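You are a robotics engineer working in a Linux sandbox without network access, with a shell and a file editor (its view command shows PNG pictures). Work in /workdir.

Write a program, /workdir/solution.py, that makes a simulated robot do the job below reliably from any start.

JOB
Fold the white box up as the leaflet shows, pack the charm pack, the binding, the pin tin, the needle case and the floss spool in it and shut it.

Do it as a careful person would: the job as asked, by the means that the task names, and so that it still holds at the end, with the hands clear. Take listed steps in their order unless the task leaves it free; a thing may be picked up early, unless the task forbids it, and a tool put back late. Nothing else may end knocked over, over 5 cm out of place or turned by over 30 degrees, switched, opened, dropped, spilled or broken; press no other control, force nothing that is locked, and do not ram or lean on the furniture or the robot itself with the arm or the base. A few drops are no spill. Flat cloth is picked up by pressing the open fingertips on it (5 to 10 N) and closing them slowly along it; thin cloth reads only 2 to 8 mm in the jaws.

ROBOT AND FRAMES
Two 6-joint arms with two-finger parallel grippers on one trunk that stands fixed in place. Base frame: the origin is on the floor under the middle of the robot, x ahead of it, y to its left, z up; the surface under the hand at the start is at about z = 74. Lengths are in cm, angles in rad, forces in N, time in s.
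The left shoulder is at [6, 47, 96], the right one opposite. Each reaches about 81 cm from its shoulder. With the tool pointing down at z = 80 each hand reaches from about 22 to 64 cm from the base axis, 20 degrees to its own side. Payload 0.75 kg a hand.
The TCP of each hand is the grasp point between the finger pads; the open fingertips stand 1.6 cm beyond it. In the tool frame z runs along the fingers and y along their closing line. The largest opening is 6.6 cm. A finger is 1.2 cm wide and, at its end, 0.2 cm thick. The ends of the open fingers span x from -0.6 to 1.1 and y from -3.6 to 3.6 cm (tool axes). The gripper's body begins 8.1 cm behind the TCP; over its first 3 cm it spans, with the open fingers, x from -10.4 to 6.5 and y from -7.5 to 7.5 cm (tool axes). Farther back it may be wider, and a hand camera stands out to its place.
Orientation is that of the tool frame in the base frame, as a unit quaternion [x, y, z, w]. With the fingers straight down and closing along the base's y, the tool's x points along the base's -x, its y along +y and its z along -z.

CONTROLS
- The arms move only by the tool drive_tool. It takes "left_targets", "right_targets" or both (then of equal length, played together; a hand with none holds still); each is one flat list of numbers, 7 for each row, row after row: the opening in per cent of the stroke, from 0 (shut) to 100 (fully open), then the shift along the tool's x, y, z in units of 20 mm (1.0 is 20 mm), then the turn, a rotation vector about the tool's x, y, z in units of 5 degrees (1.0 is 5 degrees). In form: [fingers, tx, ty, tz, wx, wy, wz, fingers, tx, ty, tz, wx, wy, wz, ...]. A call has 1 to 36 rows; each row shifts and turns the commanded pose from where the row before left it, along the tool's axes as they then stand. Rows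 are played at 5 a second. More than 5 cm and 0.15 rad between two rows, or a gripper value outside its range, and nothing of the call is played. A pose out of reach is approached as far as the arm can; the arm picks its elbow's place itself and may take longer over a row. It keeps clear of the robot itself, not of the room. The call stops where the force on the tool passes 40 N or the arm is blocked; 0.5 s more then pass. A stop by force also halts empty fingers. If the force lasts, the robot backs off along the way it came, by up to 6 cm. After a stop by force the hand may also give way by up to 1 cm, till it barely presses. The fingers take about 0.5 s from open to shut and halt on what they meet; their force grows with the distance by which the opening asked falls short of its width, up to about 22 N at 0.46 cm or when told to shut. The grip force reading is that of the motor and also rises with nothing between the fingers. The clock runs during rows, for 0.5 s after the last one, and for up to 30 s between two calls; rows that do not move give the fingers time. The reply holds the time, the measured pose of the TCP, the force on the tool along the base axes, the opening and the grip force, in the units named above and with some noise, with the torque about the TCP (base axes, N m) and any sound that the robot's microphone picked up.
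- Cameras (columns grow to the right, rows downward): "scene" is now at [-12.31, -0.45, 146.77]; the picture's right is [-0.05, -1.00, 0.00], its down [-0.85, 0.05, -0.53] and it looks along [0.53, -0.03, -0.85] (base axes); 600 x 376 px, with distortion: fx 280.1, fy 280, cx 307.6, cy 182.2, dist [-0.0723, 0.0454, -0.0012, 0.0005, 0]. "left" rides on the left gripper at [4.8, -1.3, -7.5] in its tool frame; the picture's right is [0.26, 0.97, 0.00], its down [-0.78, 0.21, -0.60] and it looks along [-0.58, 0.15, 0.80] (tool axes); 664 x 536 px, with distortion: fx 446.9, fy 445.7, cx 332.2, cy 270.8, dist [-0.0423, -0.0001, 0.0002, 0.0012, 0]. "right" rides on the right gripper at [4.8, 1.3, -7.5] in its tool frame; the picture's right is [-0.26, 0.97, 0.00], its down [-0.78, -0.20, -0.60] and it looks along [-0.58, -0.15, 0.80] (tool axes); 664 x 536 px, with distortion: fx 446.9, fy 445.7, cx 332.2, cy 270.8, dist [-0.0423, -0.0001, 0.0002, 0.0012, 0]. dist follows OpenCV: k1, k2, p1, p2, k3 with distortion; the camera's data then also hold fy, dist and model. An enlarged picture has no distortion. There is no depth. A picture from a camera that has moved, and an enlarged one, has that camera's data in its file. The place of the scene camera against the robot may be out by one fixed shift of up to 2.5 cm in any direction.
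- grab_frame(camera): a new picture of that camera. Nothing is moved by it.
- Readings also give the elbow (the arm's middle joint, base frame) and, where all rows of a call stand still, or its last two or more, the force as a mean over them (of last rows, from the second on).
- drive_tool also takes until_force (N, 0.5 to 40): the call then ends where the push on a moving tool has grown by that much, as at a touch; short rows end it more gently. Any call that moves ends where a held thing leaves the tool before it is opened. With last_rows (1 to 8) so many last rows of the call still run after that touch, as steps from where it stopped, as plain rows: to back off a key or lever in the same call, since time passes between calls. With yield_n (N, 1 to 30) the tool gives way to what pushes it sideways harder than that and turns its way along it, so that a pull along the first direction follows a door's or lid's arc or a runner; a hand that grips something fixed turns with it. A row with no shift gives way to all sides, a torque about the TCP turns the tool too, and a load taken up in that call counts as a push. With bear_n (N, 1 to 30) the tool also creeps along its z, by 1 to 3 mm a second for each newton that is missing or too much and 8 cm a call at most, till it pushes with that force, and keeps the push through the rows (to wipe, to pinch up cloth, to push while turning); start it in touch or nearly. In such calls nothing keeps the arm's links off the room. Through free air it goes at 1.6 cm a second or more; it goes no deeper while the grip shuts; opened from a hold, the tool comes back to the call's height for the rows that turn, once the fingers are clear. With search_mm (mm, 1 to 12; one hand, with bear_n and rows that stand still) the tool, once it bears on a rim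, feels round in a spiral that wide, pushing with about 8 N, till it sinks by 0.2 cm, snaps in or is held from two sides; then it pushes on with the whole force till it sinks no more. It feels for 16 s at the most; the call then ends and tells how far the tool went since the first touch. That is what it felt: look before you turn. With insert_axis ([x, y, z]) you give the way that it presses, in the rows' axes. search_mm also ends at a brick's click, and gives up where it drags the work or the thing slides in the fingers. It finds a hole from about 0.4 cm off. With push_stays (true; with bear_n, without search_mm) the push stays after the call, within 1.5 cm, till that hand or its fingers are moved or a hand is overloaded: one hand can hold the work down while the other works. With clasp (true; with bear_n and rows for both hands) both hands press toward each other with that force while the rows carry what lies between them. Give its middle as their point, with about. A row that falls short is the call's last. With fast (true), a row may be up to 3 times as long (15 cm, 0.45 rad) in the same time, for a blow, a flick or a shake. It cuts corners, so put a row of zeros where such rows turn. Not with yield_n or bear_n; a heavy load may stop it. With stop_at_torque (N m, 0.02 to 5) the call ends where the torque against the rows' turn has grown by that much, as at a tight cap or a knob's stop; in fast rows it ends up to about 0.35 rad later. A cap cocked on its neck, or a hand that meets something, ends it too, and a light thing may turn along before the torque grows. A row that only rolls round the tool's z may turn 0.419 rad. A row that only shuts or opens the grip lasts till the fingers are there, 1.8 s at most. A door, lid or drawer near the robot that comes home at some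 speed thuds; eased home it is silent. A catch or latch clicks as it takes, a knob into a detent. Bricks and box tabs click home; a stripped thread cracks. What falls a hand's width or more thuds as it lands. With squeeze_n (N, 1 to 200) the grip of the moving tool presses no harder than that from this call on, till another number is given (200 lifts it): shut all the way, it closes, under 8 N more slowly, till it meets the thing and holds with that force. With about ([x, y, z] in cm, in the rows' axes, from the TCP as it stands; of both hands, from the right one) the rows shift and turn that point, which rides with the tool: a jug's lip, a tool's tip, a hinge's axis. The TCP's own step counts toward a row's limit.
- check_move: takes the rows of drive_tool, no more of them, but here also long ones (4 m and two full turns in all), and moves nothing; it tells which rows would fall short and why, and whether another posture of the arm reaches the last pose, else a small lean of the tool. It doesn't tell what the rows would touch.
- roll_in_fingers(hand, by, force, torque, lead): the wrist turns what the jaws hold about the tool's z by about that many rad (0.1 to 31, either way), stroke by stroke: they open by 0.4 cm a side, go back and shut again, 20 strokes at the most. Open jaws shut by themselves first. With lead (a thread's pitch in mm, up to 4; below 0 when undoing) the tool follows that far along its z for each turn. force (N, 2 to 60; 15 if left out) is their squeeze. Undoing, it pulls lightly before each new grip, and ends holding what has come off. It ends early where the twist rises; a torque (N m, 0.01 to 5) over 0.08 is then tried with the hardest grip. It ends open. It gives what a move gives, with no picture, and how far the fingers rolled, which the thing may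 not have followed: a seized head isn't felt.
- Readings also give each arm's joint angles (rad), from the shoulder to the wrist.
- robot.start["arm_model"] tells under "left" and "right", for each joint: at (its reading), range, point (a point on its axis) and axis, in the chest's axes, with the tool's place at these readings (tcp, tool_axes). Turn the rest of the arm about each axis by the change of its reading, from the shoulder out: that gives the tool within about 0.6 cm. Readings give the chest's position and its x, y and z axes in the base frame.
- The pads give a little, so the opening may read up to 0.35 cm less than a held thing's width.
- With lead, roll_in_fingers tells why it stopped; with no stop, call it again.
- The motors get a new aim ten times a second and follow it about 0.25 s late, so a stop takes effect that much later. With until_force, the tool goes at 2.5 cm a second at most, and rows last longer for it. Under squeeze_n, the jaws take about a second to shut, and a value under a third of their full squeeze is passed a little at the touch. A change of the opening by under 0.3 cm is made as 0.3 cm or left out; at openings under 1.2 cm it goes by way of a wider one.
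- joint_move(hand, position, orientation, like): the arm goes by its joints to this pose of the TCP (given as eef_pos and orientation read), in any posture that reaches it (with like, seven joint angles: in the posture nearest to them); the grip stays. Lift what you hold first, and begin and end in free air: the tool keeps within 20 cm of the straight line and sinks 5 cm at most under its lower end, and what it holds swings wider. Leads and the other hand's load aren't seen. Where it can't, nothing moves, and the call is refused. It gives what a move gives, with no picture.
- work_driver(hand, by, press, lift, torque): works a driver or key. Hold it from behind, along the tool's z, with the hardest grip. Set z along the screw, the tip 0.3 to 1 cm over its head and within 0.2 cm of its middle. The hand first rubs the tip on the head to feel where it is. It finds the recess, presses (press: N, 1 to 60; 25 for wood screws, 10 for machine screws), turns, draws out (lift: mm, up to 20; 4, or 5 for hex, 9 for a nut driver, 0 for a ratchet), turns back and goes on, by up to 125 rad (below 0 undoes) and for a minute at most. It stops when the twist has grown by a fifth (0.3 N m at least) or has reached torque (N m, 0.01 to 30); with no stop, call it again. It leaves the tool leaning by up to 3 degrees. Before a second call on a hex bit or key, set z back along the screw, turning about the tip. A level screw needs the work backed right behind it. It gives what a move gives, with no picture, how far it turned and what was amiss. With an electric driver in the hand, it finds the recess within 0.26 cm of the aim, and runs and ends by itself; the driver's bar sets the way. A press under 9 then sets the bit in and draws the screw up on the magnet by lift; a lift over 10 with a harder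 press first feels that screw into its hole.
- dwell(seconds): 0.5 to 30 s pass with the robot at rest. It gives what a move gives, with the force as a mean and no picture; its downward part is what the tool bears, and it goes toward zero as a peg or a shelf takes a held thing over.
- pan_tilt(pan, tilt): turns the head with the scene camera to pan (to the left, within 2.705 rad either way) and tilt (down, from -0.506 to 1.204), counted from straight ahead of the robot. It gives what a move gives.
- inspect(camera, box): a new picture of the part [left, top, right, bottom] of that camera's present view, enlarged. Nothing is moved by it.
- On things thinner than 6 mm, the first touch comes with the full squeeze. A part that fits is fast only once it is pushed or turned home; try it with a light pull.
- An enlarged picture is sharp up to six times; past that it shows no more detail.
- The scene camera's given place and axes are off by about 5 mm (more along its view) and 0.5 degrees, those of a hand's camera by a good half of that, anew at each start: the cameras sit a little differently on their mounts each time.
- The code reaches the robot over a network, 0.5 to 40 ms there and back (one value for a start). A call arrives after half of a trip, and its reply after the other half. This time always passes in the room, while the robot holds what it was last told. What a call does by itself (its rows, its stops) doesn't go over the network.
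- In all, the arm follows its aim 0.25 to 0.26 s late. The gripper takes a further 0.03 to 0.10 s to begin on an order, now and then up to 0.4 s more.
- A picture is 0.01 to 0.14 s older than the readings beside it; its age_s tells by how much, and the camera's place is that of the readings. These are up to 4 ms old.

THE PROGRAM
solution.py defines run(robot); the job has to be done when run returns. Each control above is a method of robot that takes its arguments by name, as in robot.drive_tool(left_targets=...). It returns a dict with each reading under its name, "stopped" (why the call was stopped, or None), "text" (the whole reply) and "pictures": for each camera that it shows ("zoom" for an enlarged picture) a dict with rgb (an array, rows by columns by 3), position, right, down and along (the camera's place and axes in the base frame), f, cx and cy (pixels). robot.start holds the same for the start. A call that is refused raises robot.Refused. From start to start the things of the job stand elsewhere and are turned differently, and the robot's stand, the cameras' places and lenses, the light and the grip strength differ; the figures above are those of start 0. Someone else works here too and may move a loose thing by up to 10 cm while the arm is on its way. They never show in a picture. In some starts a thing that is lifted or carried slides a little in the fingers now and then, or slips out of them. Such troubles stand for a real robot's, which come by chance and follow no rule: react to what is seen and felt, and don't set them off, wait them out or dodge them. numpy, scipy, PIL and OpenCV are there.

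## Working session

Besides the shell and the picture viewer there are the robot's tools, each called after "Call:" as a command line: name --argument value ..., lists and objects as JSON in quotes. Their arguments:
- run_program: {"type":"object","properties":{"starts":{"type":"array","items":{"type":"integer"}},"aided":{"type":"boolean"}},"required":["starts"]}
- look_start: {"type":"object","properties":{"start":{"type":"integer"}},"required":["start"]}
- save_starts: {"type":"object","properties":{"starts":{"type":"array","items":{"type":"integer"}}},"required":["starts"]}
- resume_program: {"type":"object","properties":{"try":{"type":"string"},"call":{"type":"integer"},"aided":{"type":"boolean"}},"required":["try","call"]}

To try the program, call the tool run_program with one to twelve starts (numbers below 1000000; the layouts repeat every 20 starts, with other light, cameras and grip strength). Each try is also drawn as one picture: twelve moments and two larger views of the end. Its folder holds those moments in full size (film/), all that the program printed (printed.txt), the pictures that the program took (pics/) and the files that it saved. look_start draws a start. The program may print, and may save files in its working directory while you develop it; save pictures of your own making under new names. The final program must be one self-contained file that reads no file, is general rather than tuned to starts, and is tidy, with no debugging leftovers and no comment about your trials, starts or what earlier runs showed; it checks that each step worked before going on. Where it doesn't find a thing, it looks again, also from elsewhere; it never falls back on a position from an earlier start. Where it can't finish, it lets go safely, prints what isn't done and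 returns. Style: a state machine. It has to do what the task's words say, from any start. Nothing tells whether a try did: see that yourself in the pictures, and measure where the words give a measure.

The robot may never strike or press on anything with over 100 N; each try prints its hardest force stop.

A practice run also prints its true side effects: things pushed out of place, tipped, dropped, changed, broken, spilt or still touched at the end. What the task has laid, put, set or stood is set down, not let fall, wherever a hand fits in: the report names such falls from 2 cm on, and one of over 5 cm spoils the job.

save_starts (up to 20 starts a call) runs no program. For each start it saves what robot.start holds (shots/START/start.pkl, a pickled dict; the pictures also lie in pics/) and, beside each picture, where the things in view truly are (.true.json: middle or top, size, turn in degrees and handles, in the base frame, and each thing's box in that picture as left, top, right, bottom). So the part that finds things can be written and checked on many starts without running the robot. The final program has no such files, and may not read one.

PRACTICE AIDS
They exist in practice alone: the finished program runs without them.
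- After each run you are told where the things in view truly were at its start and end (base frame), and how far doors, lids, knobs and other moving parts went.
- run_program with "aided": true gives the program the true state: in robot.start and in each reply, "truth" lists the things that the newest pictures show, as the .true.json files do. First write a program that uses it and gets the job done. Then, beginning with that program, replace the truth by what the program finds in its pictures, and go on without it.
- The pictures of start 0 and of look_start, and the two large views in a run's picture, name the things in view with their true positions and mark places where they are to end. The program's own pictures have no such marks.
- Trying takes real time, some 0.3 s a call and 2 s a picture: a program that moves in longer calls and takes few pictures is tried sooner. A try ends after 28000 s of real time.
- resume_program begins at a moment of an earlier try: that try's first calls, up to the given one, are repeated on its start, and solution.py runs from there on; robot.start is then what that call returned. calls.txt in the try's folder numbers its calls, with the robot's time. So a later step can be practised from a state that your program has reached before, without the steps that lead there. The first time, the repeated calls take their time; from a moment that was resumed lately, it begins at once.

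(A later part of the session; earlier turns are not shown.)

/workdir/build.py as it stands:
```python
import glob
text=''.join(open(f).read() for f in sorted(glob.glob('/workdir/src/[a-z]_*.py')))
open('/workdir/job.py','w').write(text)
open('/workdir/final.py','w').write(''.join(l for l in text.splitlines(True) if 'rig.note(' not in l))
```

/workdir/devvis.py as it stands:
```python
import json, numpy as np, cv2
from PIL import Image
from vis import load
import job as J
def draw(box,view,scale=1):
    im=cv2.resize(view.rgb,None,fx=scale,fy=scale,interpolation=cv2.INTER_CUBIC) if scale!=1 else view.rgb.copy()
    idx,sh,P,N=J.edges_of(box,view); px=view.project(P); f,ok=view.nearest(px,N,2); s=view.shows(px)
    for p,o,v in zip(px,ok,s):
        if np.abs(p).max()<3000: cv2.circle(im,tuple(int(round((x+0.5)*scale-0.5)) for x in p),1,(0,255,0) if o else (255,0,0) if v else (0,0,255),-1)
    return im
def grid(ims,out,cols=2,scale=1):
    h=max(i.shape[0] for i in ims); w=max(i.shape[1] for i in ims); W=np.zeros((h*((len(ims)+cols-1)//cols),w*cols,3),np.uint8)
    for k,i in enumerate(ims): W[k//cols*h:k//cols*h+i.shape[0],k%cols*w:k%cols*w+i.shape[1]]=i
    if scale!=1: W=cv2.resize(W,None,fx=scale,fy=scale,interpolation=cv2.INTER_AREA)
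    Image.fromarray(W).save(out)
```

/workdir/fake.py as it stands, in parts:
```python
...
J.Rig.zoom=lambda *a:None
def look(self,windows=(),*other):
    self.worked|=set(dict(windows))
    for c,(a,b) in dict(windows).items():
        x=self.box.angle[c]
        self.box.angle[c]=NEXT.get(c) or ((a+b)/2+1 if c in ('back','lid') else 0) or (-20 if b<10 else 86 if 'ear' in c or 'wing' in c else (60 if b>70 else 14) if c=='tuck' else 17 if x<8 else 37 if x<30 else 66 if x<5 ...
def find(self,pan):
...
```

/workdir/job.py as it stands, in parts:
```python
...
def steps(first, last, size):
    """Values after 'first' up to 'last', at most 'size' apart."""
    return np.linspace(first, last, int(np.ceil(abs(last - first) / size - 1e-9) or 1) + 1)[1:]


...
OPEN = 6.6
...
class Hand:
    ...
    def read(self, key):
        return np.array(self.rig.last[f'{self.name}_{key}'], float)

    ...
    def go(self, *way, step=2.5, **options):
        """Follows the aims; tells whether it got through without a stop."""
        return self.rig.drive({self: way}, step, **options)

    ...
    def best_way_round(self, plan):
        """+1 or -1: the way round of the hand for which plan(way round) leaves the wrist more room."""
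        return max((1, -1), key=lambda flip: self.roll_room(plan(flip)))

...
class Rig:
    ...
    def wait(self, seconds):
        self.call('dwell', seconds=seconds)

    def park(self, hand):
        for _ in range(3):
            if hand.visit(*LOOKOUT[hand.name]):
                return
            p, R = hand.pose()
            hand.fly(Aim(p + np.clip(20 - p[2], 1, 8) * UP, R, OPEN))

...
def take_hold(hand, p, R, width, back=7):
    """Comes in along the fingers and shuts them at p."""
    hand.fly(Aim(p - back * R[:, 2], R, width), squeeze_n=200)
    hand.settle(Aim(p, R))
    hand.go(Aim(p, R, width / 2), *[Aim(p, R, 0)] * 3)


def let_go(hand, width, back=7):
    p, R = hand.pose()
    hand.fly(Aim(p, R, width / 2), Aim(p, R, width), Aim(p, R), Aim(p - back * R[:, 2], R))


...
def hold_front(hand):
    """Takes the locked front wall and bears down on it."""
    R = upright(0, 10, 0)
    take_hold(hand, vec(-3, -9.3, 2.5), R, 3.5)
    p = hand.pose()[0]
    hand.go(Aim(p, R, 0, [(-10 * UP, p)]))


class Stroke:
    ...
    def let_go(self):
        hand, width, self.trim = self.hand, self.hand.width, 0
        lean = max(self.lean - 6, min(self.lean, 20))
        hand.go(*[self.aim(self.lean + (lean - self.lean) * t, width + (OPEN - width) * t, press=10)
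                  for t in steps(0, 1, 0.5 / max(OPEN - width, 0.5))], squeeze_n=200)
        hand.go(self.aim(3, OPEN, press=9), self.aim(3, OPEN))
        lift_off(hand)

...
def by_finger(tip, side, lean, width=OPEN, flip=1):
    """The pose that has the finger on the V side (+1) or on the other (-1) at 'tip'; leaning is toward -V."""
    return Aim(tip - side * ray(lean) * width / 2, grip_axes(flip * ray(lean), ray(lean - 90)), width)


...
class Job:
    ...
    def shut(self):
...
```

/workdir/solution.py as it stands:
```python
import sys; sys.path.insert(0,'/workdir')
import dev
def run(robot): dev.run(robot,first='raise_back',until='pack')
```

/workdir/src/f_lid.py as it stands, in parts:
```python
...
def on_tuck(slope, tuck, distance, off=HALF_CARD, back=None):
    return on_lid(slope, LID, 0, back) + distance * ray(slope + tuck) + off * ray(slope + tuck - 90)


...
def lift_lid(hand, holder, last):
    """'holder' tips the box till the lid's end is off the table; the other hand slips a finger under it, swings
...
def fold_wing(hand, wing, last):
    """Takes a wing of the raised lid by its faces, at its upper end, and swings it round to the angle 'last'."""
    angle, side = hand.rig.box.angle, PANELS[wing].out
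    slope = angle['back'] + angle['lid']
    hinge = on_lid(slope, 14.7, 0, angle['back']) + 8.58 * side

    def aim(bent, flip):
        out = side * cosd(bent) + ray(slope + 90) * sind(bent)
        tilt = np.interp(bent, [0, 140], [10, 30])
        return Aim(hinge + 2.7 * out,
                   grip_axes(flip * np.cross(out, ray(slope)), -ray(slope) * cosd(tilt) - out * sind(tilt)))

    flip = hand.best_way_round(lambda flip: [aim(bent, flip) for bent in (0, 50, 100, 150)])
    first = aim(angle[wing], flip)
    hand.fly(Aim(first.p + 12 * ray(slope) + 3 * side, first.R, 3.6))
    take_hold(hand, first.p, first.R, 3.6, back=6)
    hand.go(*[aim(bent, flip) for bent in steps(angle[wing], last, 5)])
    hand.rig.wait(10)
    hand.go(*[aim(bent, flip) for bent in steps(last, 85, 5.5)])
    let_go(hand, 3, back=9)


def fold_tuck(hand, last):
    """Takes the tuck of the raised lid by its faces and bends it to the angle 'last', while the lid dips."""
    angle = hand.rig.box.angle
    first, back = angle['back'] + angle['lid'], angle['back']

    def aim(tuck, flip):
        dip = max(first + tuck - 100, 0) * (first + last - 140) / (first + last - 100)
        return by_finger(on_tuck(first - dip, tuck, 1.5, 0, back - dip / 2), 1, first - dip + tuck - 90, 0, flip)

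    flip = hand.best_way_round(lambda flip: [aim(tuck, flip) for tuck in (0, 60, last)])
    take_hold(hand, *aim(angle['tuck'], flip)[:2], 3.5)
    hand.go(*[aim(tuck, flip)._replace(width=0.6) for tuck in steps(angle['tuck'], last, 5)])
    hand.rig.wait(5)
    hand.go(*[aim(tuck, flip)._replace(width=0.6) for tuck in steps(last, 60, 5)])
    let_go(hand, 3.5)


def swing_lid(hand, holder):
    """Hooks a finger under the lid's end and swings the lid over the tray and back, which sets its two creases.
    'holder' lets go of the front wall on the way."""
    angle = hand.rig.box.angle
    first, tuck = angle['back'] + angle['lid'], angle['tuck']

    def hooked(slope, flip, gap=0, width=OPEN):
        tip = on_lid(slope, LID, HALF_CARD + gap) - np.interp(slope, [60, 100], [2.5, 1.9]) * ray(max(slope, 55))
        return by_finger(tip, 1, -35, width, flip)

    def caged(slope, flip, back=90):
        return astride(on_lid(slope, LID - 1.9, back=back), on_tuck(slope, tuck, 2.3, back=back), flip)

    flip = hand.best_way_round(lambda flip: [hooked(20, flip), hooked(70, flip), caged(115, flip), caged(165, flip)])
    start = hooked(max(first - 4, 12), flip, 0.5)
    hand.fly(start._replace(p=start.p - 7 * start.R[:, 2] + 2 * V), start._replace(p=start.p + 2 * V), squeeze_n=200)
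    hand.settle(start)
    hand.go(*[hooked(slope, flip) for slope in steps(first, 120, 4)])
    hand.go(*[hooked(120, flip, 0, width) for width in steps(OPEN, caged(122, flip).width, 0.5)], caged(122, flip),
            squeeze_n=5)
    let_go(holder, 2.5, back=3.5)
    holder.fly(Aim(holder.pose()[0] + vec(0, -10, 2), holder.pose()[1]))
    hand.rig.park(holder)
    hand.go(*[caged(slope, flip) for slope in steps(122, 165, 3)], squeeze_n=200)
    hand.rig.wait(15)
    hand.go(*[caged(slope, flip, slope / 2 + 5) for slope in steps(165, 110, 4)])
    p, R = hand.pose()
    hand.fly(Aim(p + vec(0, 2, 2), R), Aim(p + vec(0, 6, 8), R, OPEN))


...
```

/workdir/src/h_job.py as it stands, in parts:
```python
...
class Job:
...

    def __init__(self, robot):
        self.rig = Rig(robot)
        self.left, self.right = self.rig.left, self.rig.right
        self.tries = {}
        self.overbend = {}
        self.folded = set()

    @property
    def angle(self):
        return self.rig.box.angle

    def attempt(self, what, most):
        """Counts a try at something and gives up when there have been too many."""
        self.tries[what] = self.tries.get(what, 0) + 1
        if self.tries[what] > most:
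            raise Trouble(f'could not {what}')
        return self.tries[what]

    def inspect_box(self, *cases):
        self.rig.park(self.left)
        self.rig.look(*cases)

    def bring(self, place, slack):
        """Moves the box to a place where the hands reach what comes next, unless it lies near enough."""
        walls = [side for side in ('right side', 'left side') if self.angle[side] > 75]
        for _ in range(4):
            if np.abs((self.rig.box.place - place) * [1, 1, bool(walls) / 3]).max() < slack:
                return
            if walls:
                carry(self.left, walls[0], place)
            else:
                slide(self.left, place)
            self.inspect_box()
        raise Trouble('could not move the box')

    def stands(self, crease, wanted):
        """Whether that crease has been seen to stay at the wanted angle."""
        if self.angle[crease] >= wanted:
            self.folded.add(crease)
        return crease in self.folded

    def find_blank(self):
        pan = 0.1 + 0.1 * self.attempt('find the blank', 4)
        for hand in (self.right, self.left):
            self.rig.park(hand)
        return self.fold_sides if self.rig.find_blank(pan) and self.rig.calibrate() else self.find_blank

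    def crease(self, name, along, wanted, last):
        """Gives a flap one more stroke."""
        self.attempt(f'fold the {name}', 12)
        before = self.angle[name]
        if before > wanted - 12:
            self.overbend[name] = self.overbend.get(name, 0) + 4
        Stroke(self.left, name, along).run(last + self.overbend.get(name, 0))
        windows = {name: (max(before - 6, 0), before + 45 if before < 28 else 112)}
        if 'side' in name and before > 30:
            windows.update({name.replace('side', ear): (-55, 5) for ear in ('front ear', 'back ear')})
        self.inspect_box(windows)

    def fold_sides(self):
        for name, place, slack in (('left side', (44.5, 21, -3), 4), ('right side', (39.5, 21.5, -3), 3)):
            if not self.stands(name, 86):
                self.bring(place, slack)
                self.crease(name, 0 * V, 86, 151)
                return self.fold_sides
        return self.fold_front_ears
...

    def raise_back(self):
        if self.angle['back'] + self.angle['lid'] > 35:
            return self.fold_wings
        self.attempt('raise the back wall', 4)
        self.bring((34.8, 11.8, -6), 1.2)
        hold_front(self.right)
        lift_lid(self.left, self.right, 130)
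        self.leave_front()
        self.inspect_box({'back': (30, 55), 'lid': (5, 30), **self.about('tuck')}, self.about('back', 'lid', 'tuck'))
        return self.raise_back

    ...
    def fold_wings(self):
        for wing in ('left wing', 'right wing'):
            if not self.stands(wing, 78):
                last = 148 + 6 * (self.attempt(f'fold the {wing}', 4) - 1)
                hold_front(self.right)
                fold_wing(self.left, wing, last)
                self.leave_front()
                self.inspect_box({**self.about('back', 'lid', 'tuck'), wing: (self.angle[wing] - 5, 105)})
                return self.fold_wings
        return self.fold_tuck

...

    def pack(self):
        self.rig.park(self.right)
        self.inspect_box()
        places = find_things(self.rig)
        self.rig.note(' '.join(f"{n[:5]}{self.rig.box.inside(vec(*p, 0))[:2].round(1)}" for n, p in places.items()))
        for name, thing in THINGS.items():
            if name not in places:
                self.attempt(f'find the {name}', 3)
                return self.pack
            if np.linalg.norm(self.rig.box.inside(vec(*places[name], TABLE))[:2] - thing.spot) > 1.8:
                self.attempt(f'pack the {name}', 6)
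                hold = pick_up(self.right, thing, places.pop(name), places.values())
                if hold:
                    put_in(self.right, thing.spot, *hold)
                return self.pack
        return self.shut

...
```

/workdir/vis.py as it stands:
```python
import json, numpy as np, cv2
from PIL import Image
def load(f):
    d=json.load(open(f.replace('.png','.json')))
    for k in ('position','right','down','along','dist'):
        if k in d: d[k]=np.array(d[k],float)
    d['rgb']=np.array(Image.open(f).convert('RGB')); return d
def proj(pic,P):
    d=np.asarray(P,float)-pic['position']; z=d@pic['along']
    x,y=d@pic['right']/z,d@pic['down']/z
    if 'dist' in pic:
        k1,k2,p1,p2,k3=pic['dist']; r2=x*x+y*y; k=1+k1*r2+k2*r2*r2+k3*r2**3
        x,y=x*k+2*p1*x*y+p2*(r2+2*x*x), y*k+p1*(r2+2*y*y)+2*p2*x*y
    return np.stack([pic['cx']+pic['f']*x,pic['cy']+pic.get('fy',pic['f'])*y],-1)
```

View /workdir/v/g.png

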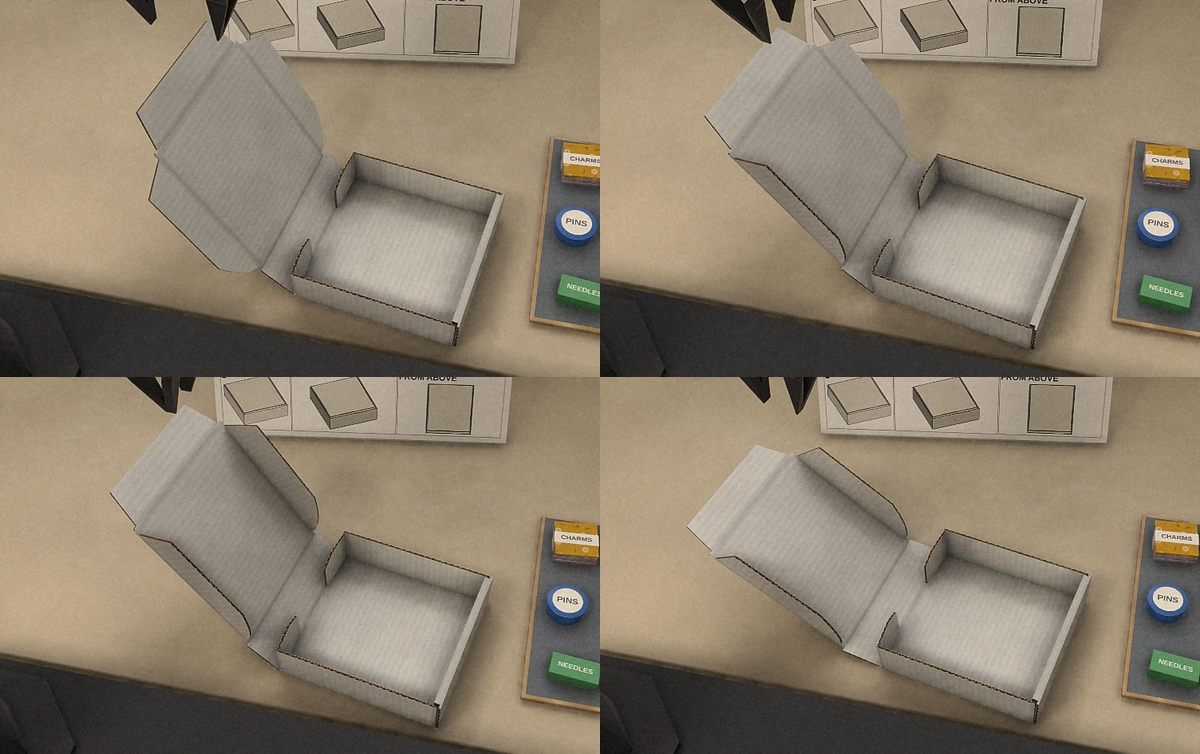

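```bash
cd /workdir && python3 - <<'EOF'
s=open('src/f_lid.py').read()
a=s.index('def fold_tuck('); b=s.index('def swing_lid')
s=s[:a]+'''def fold_tuck(hand, last):
    """Takes the tuck of the raised lid by its faces and bends it to the angle 'last'; the lid dips for that."""
    angle = hand.rig.box.angle
    first, back = angle['back'] + angle['lid'], angle['back']

    def aim(tuck, flip):
        dip = np.interp(first + tuck, [100, first + last], [0, max(first + last - 145, 0)])
        return by_finger(on_tuck(first - dip, tuck, 1.2, 0, back - dip / 2), 1, first - dip + tuck - 90, 0, flip)

    flip = hand.best_way_round(lambda flip: [aim(tuck, flip) for tuck in (0, 60, last)])
    take_hold(hand, *aim(angle['tuck'], flip)[:2], OPEN)
    hand.go(*[aim(tuck, flip) for tuck in steps(angle['tuck'], last, 5)])
    hand.rig.wait(8)
    hand.go(*[aim(tuck, flip) for tuck in steps(last, 60, 5)])
    let_go(hand, 4.5)


'''+s[b:]
s=s.replace("first.R, 3.6))\n    take_hold(hand, first.p, first.R, 3.6, back=6)","first.R, 5))\n    take_hold(hand, first.p, first.R, 5, back=6)")
open('src/f_lid.py','w').write(s)
s=open('src/h_job.py').read()
a=s.index('    def raise_back(self):'); b=s.index('    def pack(self):')
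s=s[:a]+'''    @property
    def slope(self):
        return self.angle['back'] + self.angle['lid']

    def inspect_lid(self, flaps):
        """Frees the box and looks at it, wherever the lid may have come to stand."""
        if self.right.opening == 0:
            let_go(self.right, 3.5)
        self.rig.park(self.right)
        self.inspect_box(*[{'back': back, 'lid': lid, **flaps} for back, lid in (
            ((-2, 25), (-2, 30)), ((28, 55), (0, 30)), ((38, 65), (33, 65)))])

    def raise_back(self):
        if self.slope > 35:
            return self.fold_wings
        self.attempt('raise the back wall', 4)
        self.bring((34.8, 11.8, -5), 1.2)
        hold_front(self.right)
        lift_lid(self.left, self.right, 130)
        self.inspect_lid({'tuck': (self.angle['tuck'] - 10, self.angle['tuck'] + 15)})
        return self.raise_back

    def fold_wings(self):
        for wing in ('left wing', 'right wing'):
            if self.slope > 35 and not self.stands(wing, 78):
                last = 150 + 5 * (self.attempt(f'fold the {wing}', 4) - 1)
                hold_front(self.right)
                fold_wing(self.left, wing, last)
                self.inspect_lid({wing: (self.angle[wing] - 5, 105), 'tuck': (-25, 10)})
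                return self.raise_back
        return self.fold_tuck

    def fold_tuck(self):
        if self.stands('tuck', 48):
            return self.set_lid
        last = 112 + 8 * (self.attempt('fold the tuck', 4) - 1)
        hold_front(self.right)
        fold_tuck(self.left, last)
        self.inspect_lid({'tuck': (self.angle['tuck'] - 10, 80)})
        return self.set_lid if self.stands('tuck', 48) else self.raise_back

    def set_lid(self):
        if self.slope > 85:
            return self.pack
        self.attempt('crease the hinge of the lid', 4)
        hold_front(self.right)
        swing_lid(self.left, self.right)
        self.inspect_lid({'tuck': (self.angle['tuck'] - 10, self.angle['tuck'] + 15)})
        return self.set_lid

'''+s[b:]
s=s.replace("if self.slope > 35 and not self.stands(wing, 78)","if not self.stands(wing, 78)")
open('src/h_job.py','w').write(s)
s=open('fake.py').read()
s=s.replace("def look(self,windows=(),*other):\n","def look(self,windows=(),*other):\n    if len(other)==2: windows=other[1] if self.box.angle['tuck']>40 else other[0]\n")
s=s.replace("(60 if b>70 else 14)","(60 if b>60 else 1)").replace("-20 if b<10","-20 if b<9")
open('fake.py','w').write(s)
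EOF
python3 build.py; python3 fake.py; sed -i "s/,until='pack'//" solution.py
```

```text
None 461 [0. 0. 0.] 
sim time 925.1000000000008
```

Call:
resume_program --try "runs/079_start0" --call 378 --aided true

```text
start 0: the program ran to its end; ended at 1128 s after 209 calls; force stops 0; side effects: none; picture: runs/083_start0/film.png
truly, at the start (base frame, cm): white box middle [43.1, 22.2, 74.1], turned -6.0 degrees; charm pack middle [52.4, -8.8, 75.7], turned -86.0 degrees; white box inside top [43.1, 22.4, 74.3], turned -6.0 degrees; binding middle [47.4, -16.4, 75.9], turned -90.0 degrees; pin tin middle [42.4, -8.4, 75.7], turned -90.0 degrees; needle case middle [33.4, -10.0, 75.6], turned -96.0 degrees; floss spool middle [37.9, -16.9, 76.0], turned -90.0 degrees; white box left side middle [31.6, 23.5, 74.1], turned to 0.0 degrees (shut 90.0, open 0.0); white box front wall middle [41.8, 10.2, 74.1], turned to -0.0 degrees (shut 90.0, open 0.0); white box wall top middle [41.5, 7.5, 74.1], turned to -0.0 degrees (shut 90.0, open 0.0); white box left front ear middle [30.3, 11.3, 74.1], turned to -0.0 degrees (shut 90.0, open 0.0); white box back wall middle [44.5, 34.2, 74.1], turned to -0.0 degrees (shut 90.0, open 0.0); white box right side middle [54.6, 20.9, 74.1], turned to 0.0 degrees (shut 90.0, open 0.0); white box inner wall middle [41.2, 4.8, 74.1], turned to 0.0 degrees (shut 90.0, open 0.0); white box left back ear middle [33.0, 35.4, 74.1], turned to 0.0 degrees (shut 90.0, open 0.0); white box right front ear middle [53.2, 8.8, 74.1], turned to -0.0 degrees (shut 90.0, open 0.0)
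truly, at the end (base frame, cm): white box middle [34.5, 14.3, 74.1], turned -9.0 degrees; white box inside top [34.5, 14.5, 74.3], turned -9.0 degrees; white box back wall middle [36.0, 23.9, 76.6], turned to 88.7 degrees (shut 90.0, open 0.0); white box left back ear middle [29.5, 24.5, 76.6], turned to 91.1 degrees (shut 90.0, open 0.0); white box right back ear middle [42.3, 22.5, 76.6], turned to 91.3 degrees (shut 90.0, open 0.0); white box lid middle [34.6, 14.9, 78.6], turned to 93.3 degrees (shut 90.0, open 0.0); white box left lid wing middle [25.9, 16.0, 76.7], turned to 87.8 degrees (shut 90.0, open 0.0); kit box parts board middle [43.4, -12.4, 74.4], turned -90.0 degrees; white box left side middle [25.4, 15.7, 76.6], turned to 89.5 degrees (shut 90.0, open 0.0); white box right lid wing middle [43.2, 13.3, 76.7], turned to 87.8 degrees (shut 90.0, open 0.0); white box right side middle [43.5, 12.9, 76.6], turned to 89.5 degrees (shut 90.0, open 0.0); white box wall top middle [33.1, 5.1, 79.0], turned to 79.5 degrees (shut 90.0, open 0.0); white box inner wall middle [33.1, 5.5, 76.7], turned to 99.5 degrees (shut 90.0, open 0.0); white box lid flap middle [33.2, 5.9, 76.3], turned to 86.7 degrees (shut 90.0, open 0.0); white box front wall middle [33.0, 4.8, 76.6], turned to 89.5 degrees (shut 90.0, open 0.0); white box left front ear middle [26.9, 6.0, 76.6], turned to 89.6 degrees (shut 90.0, open 0.0)
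truly, parts that move: white box left side turns from 90 (shut) to 0 (open) degrees: 0 at the start, 0 to 89.7 on the way, 89.5 at the end; white box front wall turns from 90 (shut) to 0 (open) degrees: -0 at the start, -0 to 90.3 on the way, 89.5 at the end; white box wall top turns from 90 (shut) to 0 (open) degrees: -0 at the start, -0 to 79.7 on the way, 79.5 at the end; white box left front ear turns from 90 (shut) to 0 (open) degrees: -0 at the start, -0 to 89.8 on the way, 89.6 at the end; white box back wall turns from 90 (shut) to 0 (open) degrees: -0 at the start, -0.1 to 89.3 on the way, 88.7 at the end; white box right side turns from 90 (shut) to 0 (open) degrees: 0 at the start, 0 to 89.5 on the way, 89.5 at the end; white box inner wall turns from 90 (shut) to 0 (open) degrees: 0 at the start, 0 to 101.6 on the way, 99.5 at the end; white box left back ear turns from 90 (shut) to 0 (open) degrees: 0 at the start, 0 to 92.1 on the way, 91.1 at the end
resumed (np.float64(0.0), -79, '079_start0', 378)
None 587 [34.5 14.3 -8.8] Ls=90 Fw=90 Wt=80 LF=90 Bw=89 Rs=90 Iw=100 LB=91 RF=90 LW=88 Lid=93 RB=91 RW=88 Tk=87
```

```bash
cd /workdir && python3 show.py 083 | grep -v ^pack | cut -c1-700; python3 show.py 083 437 615 | grep -E 'fold_tuck|swing|STOP' | cut -c1-165
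```

```text
##### 083_start0
raise_back: @378 mv Fw90(+2) Iw99(+1) LB83(+0) LF89(-2) Ls89(+0) RB87(+0) RF89(-2) Rs89(+1) E0.1,0.5,1.1 Bw40(+1)^92 Fw90(-3) Lid19(+0)^40 E0.1,0.8,0.5 @402
fold_wings: @402 LW86(-3)^145 Lid15(-1) Tk-17(-1)
raise_back: @418
fold_wings: @418 Lid14(-5) RB88(+4) RW83(+2)^146 Tk-16(+18)
raise_back: @436
fold_wings: @436
fold_tuck: @436 Bw31(+4) Lid18(-4) Tk57(+5)^106 E0.2,1.0,0.4
set_lid: @453 Bw51(+11)^91 LB86(+0) Lid46(-12)^76 RW87(-2) Tk63(+2) @471
shut: @560 [over] [caged] [backed] [short 0.75 tips [ 0.1 -5.5  8.9] [ 0.1 -8.7  7.1]] [short 0.27 tips [ 0.2 -5.3  8.7] [ 0.1 -8.2  6.8]] [short 0.33 tips [ 0.2 -5.4  8.9] [ 0.1 -8.2  6.9]] [short 0.34 tips [ 0.2 -5.4  8.9] [ 0.2 -8.2  6.9]] [lowered [ 0.2 -5.8  7.8] [ 0.2 -8.4  5.5]] [[ 0.5 -6.   6.9] [ 0.4 -8.6  5.5]] [[ 0.5 -5.7  6.4] [ 0.5 -8.9  5.7]] [[ 0.2 -5.4  6.3] [  0.1 -11.2   5.8]] [[ 0.1 -5.5  4.8] [  0.  -11.5   4.2]] [pressed [ 0.  -5.7  4.3]] Bw89(-1) LB91(-6) Lid94(+0) RB91(+3) Tk87(-18)^106 E0.0,0.5,0.8
== END None 587
[446] fold_tuck l p=[0.1 28.1 13.5] e=[0.1 0.2 0.1] F=[-6 5 3] w=0.2 g=22 | Bw=19 Lid=19 Tk=106 
[447] fold_tuck dwell | 
[448] fold_tuck l p=[0.1 24.4 18.3] e=[0.1 -0.1 -0.] F=[0 -2 -4] w=0.2 g=22 | Bw=34 Tk=57 
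[458] swing_lid l p=[0. 24.9 14.5] e=[0. -0.2 0.] F=[1 0 4] w=6.57 g=0 | Bw=29 Lid=18 
[459] swing_lid l p=[0.1 23. 14.6] e=[0.1 -0.1 0.] F=[7 2 -2] w=6.57 g=0 | 
[460] swing_lid l p=[0.1 -0.8 20.6] e=[0.1 0.3 -0.3] F=[-6 5 0] w=6.57 g=0 | Bw=86 Lid=35 
[461] swing_lid l p=[0.2 -0.4 19.3] e=[0.2 0.1 -0.3] F=[-6 4 0] w=3.93 g=0 | Lid=38 Tk=64 
[463] swing_lid r p=[-3.4 -19.4 7.3] e=[0.3 0. 0.1] F=[3 10 -3] w=2.51 g=0 | 
[464] swing_lid r p=[3.3 -40.2 28.2] e=[-0.2 -0.3 0.2] F=[-1 0 -4] w=2.51 g=0 | 
[465] swing_lid l p=[0.4 -7.4 8.2] e=[0.4 0.3 -0.5] F=[-7 10 1] w=3.93 g=1 | box[35. 13.7 -8.] Bw=91 LW=87 Lid=76 RW=87 Tk=70 
[466] swing_lid dwell | Bw=90 Tk=68 
[467] swing_lid l p=[0.1 5.3 20.4] e=[0.1 0.2 -0.4] F=[9 -2 -1] w=3.89 g=0 | box[34.9 14.9 -8.5] Bw=61 LB=87 Lid=53 Tk=63 
[468] swing_lid l p=[0.1 11.5 28.1] e=[0. 0.1 -0.3] F=[0 0 -3] w=6.6 g=0 | Bw=51 LB=86 Lid=45 
```

```bash
cd /workdir && cp -r src src_083
cat replay.py; grep -n "def load" -A8 vis.py
```

```text
"""Offline replay of looks."""
from devvis import *
import pickle, glob, os, sys
np.set_printoptions(precision=2,suppress=True,linewidth=200)
def looks(run):
    for d in sorted(glob.glob(f'/workdir/runs/{run}*')):
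        if not os.path.exists(d+'/looks.pkl'): continue
        Z=sorted(glob.glob(d+'/pics/*_zoom.png'),key=lambda f:int(os.path.basename(f).split('_')[0])); C=[int(l.split()[0]) for l in open(d+'/calls.txt') if 'inspect' in l]
        for L in pickle.load(open(d+'/looks.pkl','rb')):
            k=L['zooms'] if 'zooms' in L else sum(c<=L['n'] for c in C)
            k+=not os.path.exists(d+'/pics/000_scene.png')
            if k>len(Z): continue
            f=Z[k-1]
            if os.path.exists(f): L['f']=f; yield L
def view(L):
    v=J.View(load(L['f'])); v.eye,v.axes=J.displaced((v.eye,v.axes),L['err']); return v
3:def load(f):
4-    d=json.load(open(f.replace('.png','.json')))
5-    for k in ('position','right','down','along','dist'):
6-        if k in d: d[k]=np.array(d[k],float)
7-    d['rgb']=np.array(Image.open(f).convert('RGB')); return d
8-def proj(pic,P):
9-    d=np.asarray(P,float)-pic['position']; z=d@pic['along']
10-    x,y=d@pic['right']/z,d@pic['down']/z
11-    if 'dist' in pic:
```

```bash
cd /workdir; ls; wc -l src/*.py; cat build.py; cat dev.py; cat solution.py
```

```text
__pycache__
build.py
design.py
dev.py
devvis.py
fake.py
fallback_080.py
final.py
fits4.pkl
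flat.py
fold.py
geo.py
job.py
kin.py
last.sh
lib.py
lib2.py
lib3.py
mont.py
pics
replay.py
runs
sag.py
short.py
shots
show.py
solution.py
src
src_072
src_079
src_083
start0
t.py
t2.py
t3.py
t4.py
t_fr.py
t_fr2.py
t_it.py
t_it2.py
trk.pkl
trk.py
trk2.py
v
vis.py
  179 src/a_base.py
  187 src/b_sight.py
  213 src/c_arm.py
  139 src/d_rig.py
  293 src/e_fold.py
  177 src/f_lid.py
  154 src/g_pack.py
  230 src/h_job.py
 1572 total
import glob
text=''.join(open(f).read() for f in sorted(glob.glob('/workdir/src/[a-z]_*.py')))
open('/workdir/job.py','w').write(text)
open('/workdir/final.py','w').write(''.join(l for l in text.splitlines(True) if 'rig.note(' not in l))
"""Dev wrapper: logs calls and truth to log.txt, pickles the job at each state for resume."""
import sys, pickle, time, traceback, numpy as np
import job as J
np.set_printoptions(precision=2, suppress=True, linewidth=200)
NAMES={'left side':'left side','right side':'right side','front wall':'front','wall top':'top','inner wall':'inner','back wall':'back','lid':'lid','lid flap':'tuck','left lid wing':'left wing','right lid wing':'right wing',**{e:e for e in ('left front ear','right front ear','left back ear','right back ear')}}
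SH={'left side':'Ls','right side':'Rs','front':'Fw','top':'Wt','inner':'Iw','back':'Bw','lid':'Lid','tuck':'Tk','left wing':'LW','right wing':'RW','left front ear':'LF','right front ear':'RF','left back ear':'LB','right back ear':'RB'}
class D: n=0; T={}; ang={}; old={}; oldp=np.zeros(3); f=None; pics=0; looks=[]
def log(*a):
    if D.f is None: D.f=open('log.txt','w')
    print(*a,file=D.f,flush=True)
def true_place():
    if 'white box' not in D.T: return np.zeros(3)
    t=D.T['white box']; yaw=t['yaw']; ys=[]
    for a,b,k in (('left side','right side',0),('front wall','back wall',90)):
        if 'white box '+a in D.fresh and 'white box '+b in D.fresh:
            d=np.array(D.T['white box '+b]['pivot'])-D.T['white box '+a]['pivot']
            ys.append((np.degrees(np.arctan2(d[1],d[0]))-k+180)%360-180)
    if ys and abs(np.mean(ys)-yaw)<1.5: yaw=np.mean(ys)
    return np.r_[t['centre'][:2],yaw]
def take(r):
    if r.get('truth'): D.fresh={t['name'] for t in r['truth']}
    for t in r.get('truth') or []:
        D.T[t['name']]=t
        if t['name'][10:] in NAMES: D.ang[NAMES[t['name'][10:]]]=t['now']
    if r.get('truth'): back_angle()
def back_angle():
    if 'white box lid' in D.fresh and 'white box' in D.T and not D.T['white box'].get('tilt',0)>2:
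        p=true_place(); d=J.Box(p).inside(np.array(D.T['white box lid']['pivot']))
        if 'white box back wall' not in D.fresh: D.ang['back']=np.degrees(np.arctan2(d[2]-0.15,d[1]-9.66))
def changes():
    out=''; p=true_place()
    if np.abs((p-D.oldp)/[1,1,4]).max()>0.15: out+=f'box{p.round(1)} '; D.oldp=p
    if D.T.get('white box',{}).get('tilt'): out+=f"tilt{D.T['white box']['tilt']} "
    for k,v in D.ang.items():
        if abs(v-D.old.get(k,0))>0.9: out+=f'{SH[k]}={v:.0f} '; D.old[k]=v
    return out
call0=J.Rig.call
def call(self,control,**kw):
    r=call0(self,control,**kw); D.n+=1; take(r); D.pics+=control=='inspect'
    f=sys._getframe(1); hand=None
    while f.f_code.co_name in ('go','fly','settle','visit','wait','park','zoom','<listcomp>','drive'):
        if isinstance(f.f_locals.get('self'),J.Hand): hand=f.f_locals['self']
        f=f.f_back
    s=f'[{D.n}] {f.f_code.co_name}:{f.f_lineno}'
    for h in (self.left,self.right):
        if h.name+'_targets' in kw:
            p,R=h.pose(); g=self.box.inside(h.goal[0])
            s+=f" {h.name[0]} p={p.round(1)} e={(p-g).round(1)} F={h.force.round().astype(int)} w={h.width} g={float(h.read('finger_force')):.0f}"
    if control!='drive_tool': s+=' '+control
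    if r.get('stopped'): s+=' STOP '+r['stopped'][8:90]
    s+=''.join(' '+l for l in r['text'].split('\n') if l.startswith('heard'))
    log(s,'|',changes())
    return r
J.Rig.call=call
J.Rig.note=lambda self,t:log('   #',t)
look0=J.Rig.look
def look(self,*a,**kw):
    t=time.process_time(); before=self.box; r=look0(self,*a,**kw); b=self.box; e=b.place-true_place()
    log(f'   LOOK {time.process_time()-t:.1f}s place={b.place.round(1)} err={e.round(2)}',' '.join(f'{SH[k]}={b.angle[k]:.0f}({b.angle[k]-D.ang.get(k,0):+.0f})' for k in sorted(self.worked)))
    D.looks.append(dict(n=D.n,zooms=D.pics,before=(before.place,before.angle),args=a,place=true_place(),ang=dict(D.ang),err=self.scene_error,worked=set(self.worked),seen=(b.place,b.angle)))
    pickle.dump(D.looks,open('looks.pkl','wb'))
    return r
J.Rig.look=look
solve0=J.Arm.solve
def solve(self,p,R,q):
    q,e=solve0(self,p,R,q)
    if (e>0.15 or abs(q[5])>3.05) and sys._getframe(1).f_code.co_name=='rows' and D.miss!=D.n: D.miss=D.n; log('   IK miss',p.round(1),round(e,2),q.round(2))
    return q,e
J.Arm.solve=solve; D.miss=-1; D.fresh=set()
def key(r): return np.r_[r['t']/300,r['left_joint angles'],r['right_joint angles']]
def find_state(r):
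    import glob
    best=min(((np.abs(row[1:]-key(r)).max(),-int(f.split('/')[3][:3]),f.split('/')[3],int(row[0])) for f in glob.glob('/workdir/runs/*/states.txt') for row in np.loadtxt(f,ndmin=2)))
    print('resumed',best); return best[2:]
def save(job,state):
    rig=job.rig; robot,last=rig.robot,rig.last; rig.robot=None; rig.last={k:v for k,v in last.items() if k!='pictures'}
    rig.scene.maps={}; keep=rig.scene.rgb,rig.scene.fall,rig.scene.hidden; rig.scene.rgb=rig.scene.fall=rig.scene.hidden=None
    print(D.n,*key(last),file=open('states.txt','a'))
    pickle.dump((job,state,D.T,D.ang),open(f'state_{D.n:04d}.pkl','wb')); rig.robot,rig.last=robot,last
    rig.scene.rgb,rig.scene.fall,rig.scene.hidden=keep
def run(robot,resume=None,until=None,first=None,script=None):
    take(robot.start)
    if resume is None and robot.start['t']>1: resume=find_state(robot.start)
    if resume:
        job,name,D.T,D.ang=pickle.load(open(f'/workdir/runs/{resume[0]}/state_{resume[1]:04d}.pkl','rb')); D.n=resume[1]; D.fresh=set(); take(robot.start)
        job.rig.robot=robot; fresh=J.Job.__new__(J.Job); name=first or name
    else: job=J.Job(robot); name='find_blank'
    try:
        if script: return script(job)
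        while name and name!=until:
            log(f'== {name} @{D.n}'); s=getattr(job,name)(); name=s and s.__name__
            save(job,name)
        log('== END',name,D.n)
    except Exception as e:
        log(traceback.format_exc()); print('FAILED',repr(e))
    print(name,D.n,true_place().round(1),' '.join(f'{SH[k]}={v:.0f}' for k,v in D.ang.items() if abs(v)>1))
import sys; sys.path.insert(0,'/workdir')
import dev
def run(robot): dev.run(robot,first='raise_back')
```

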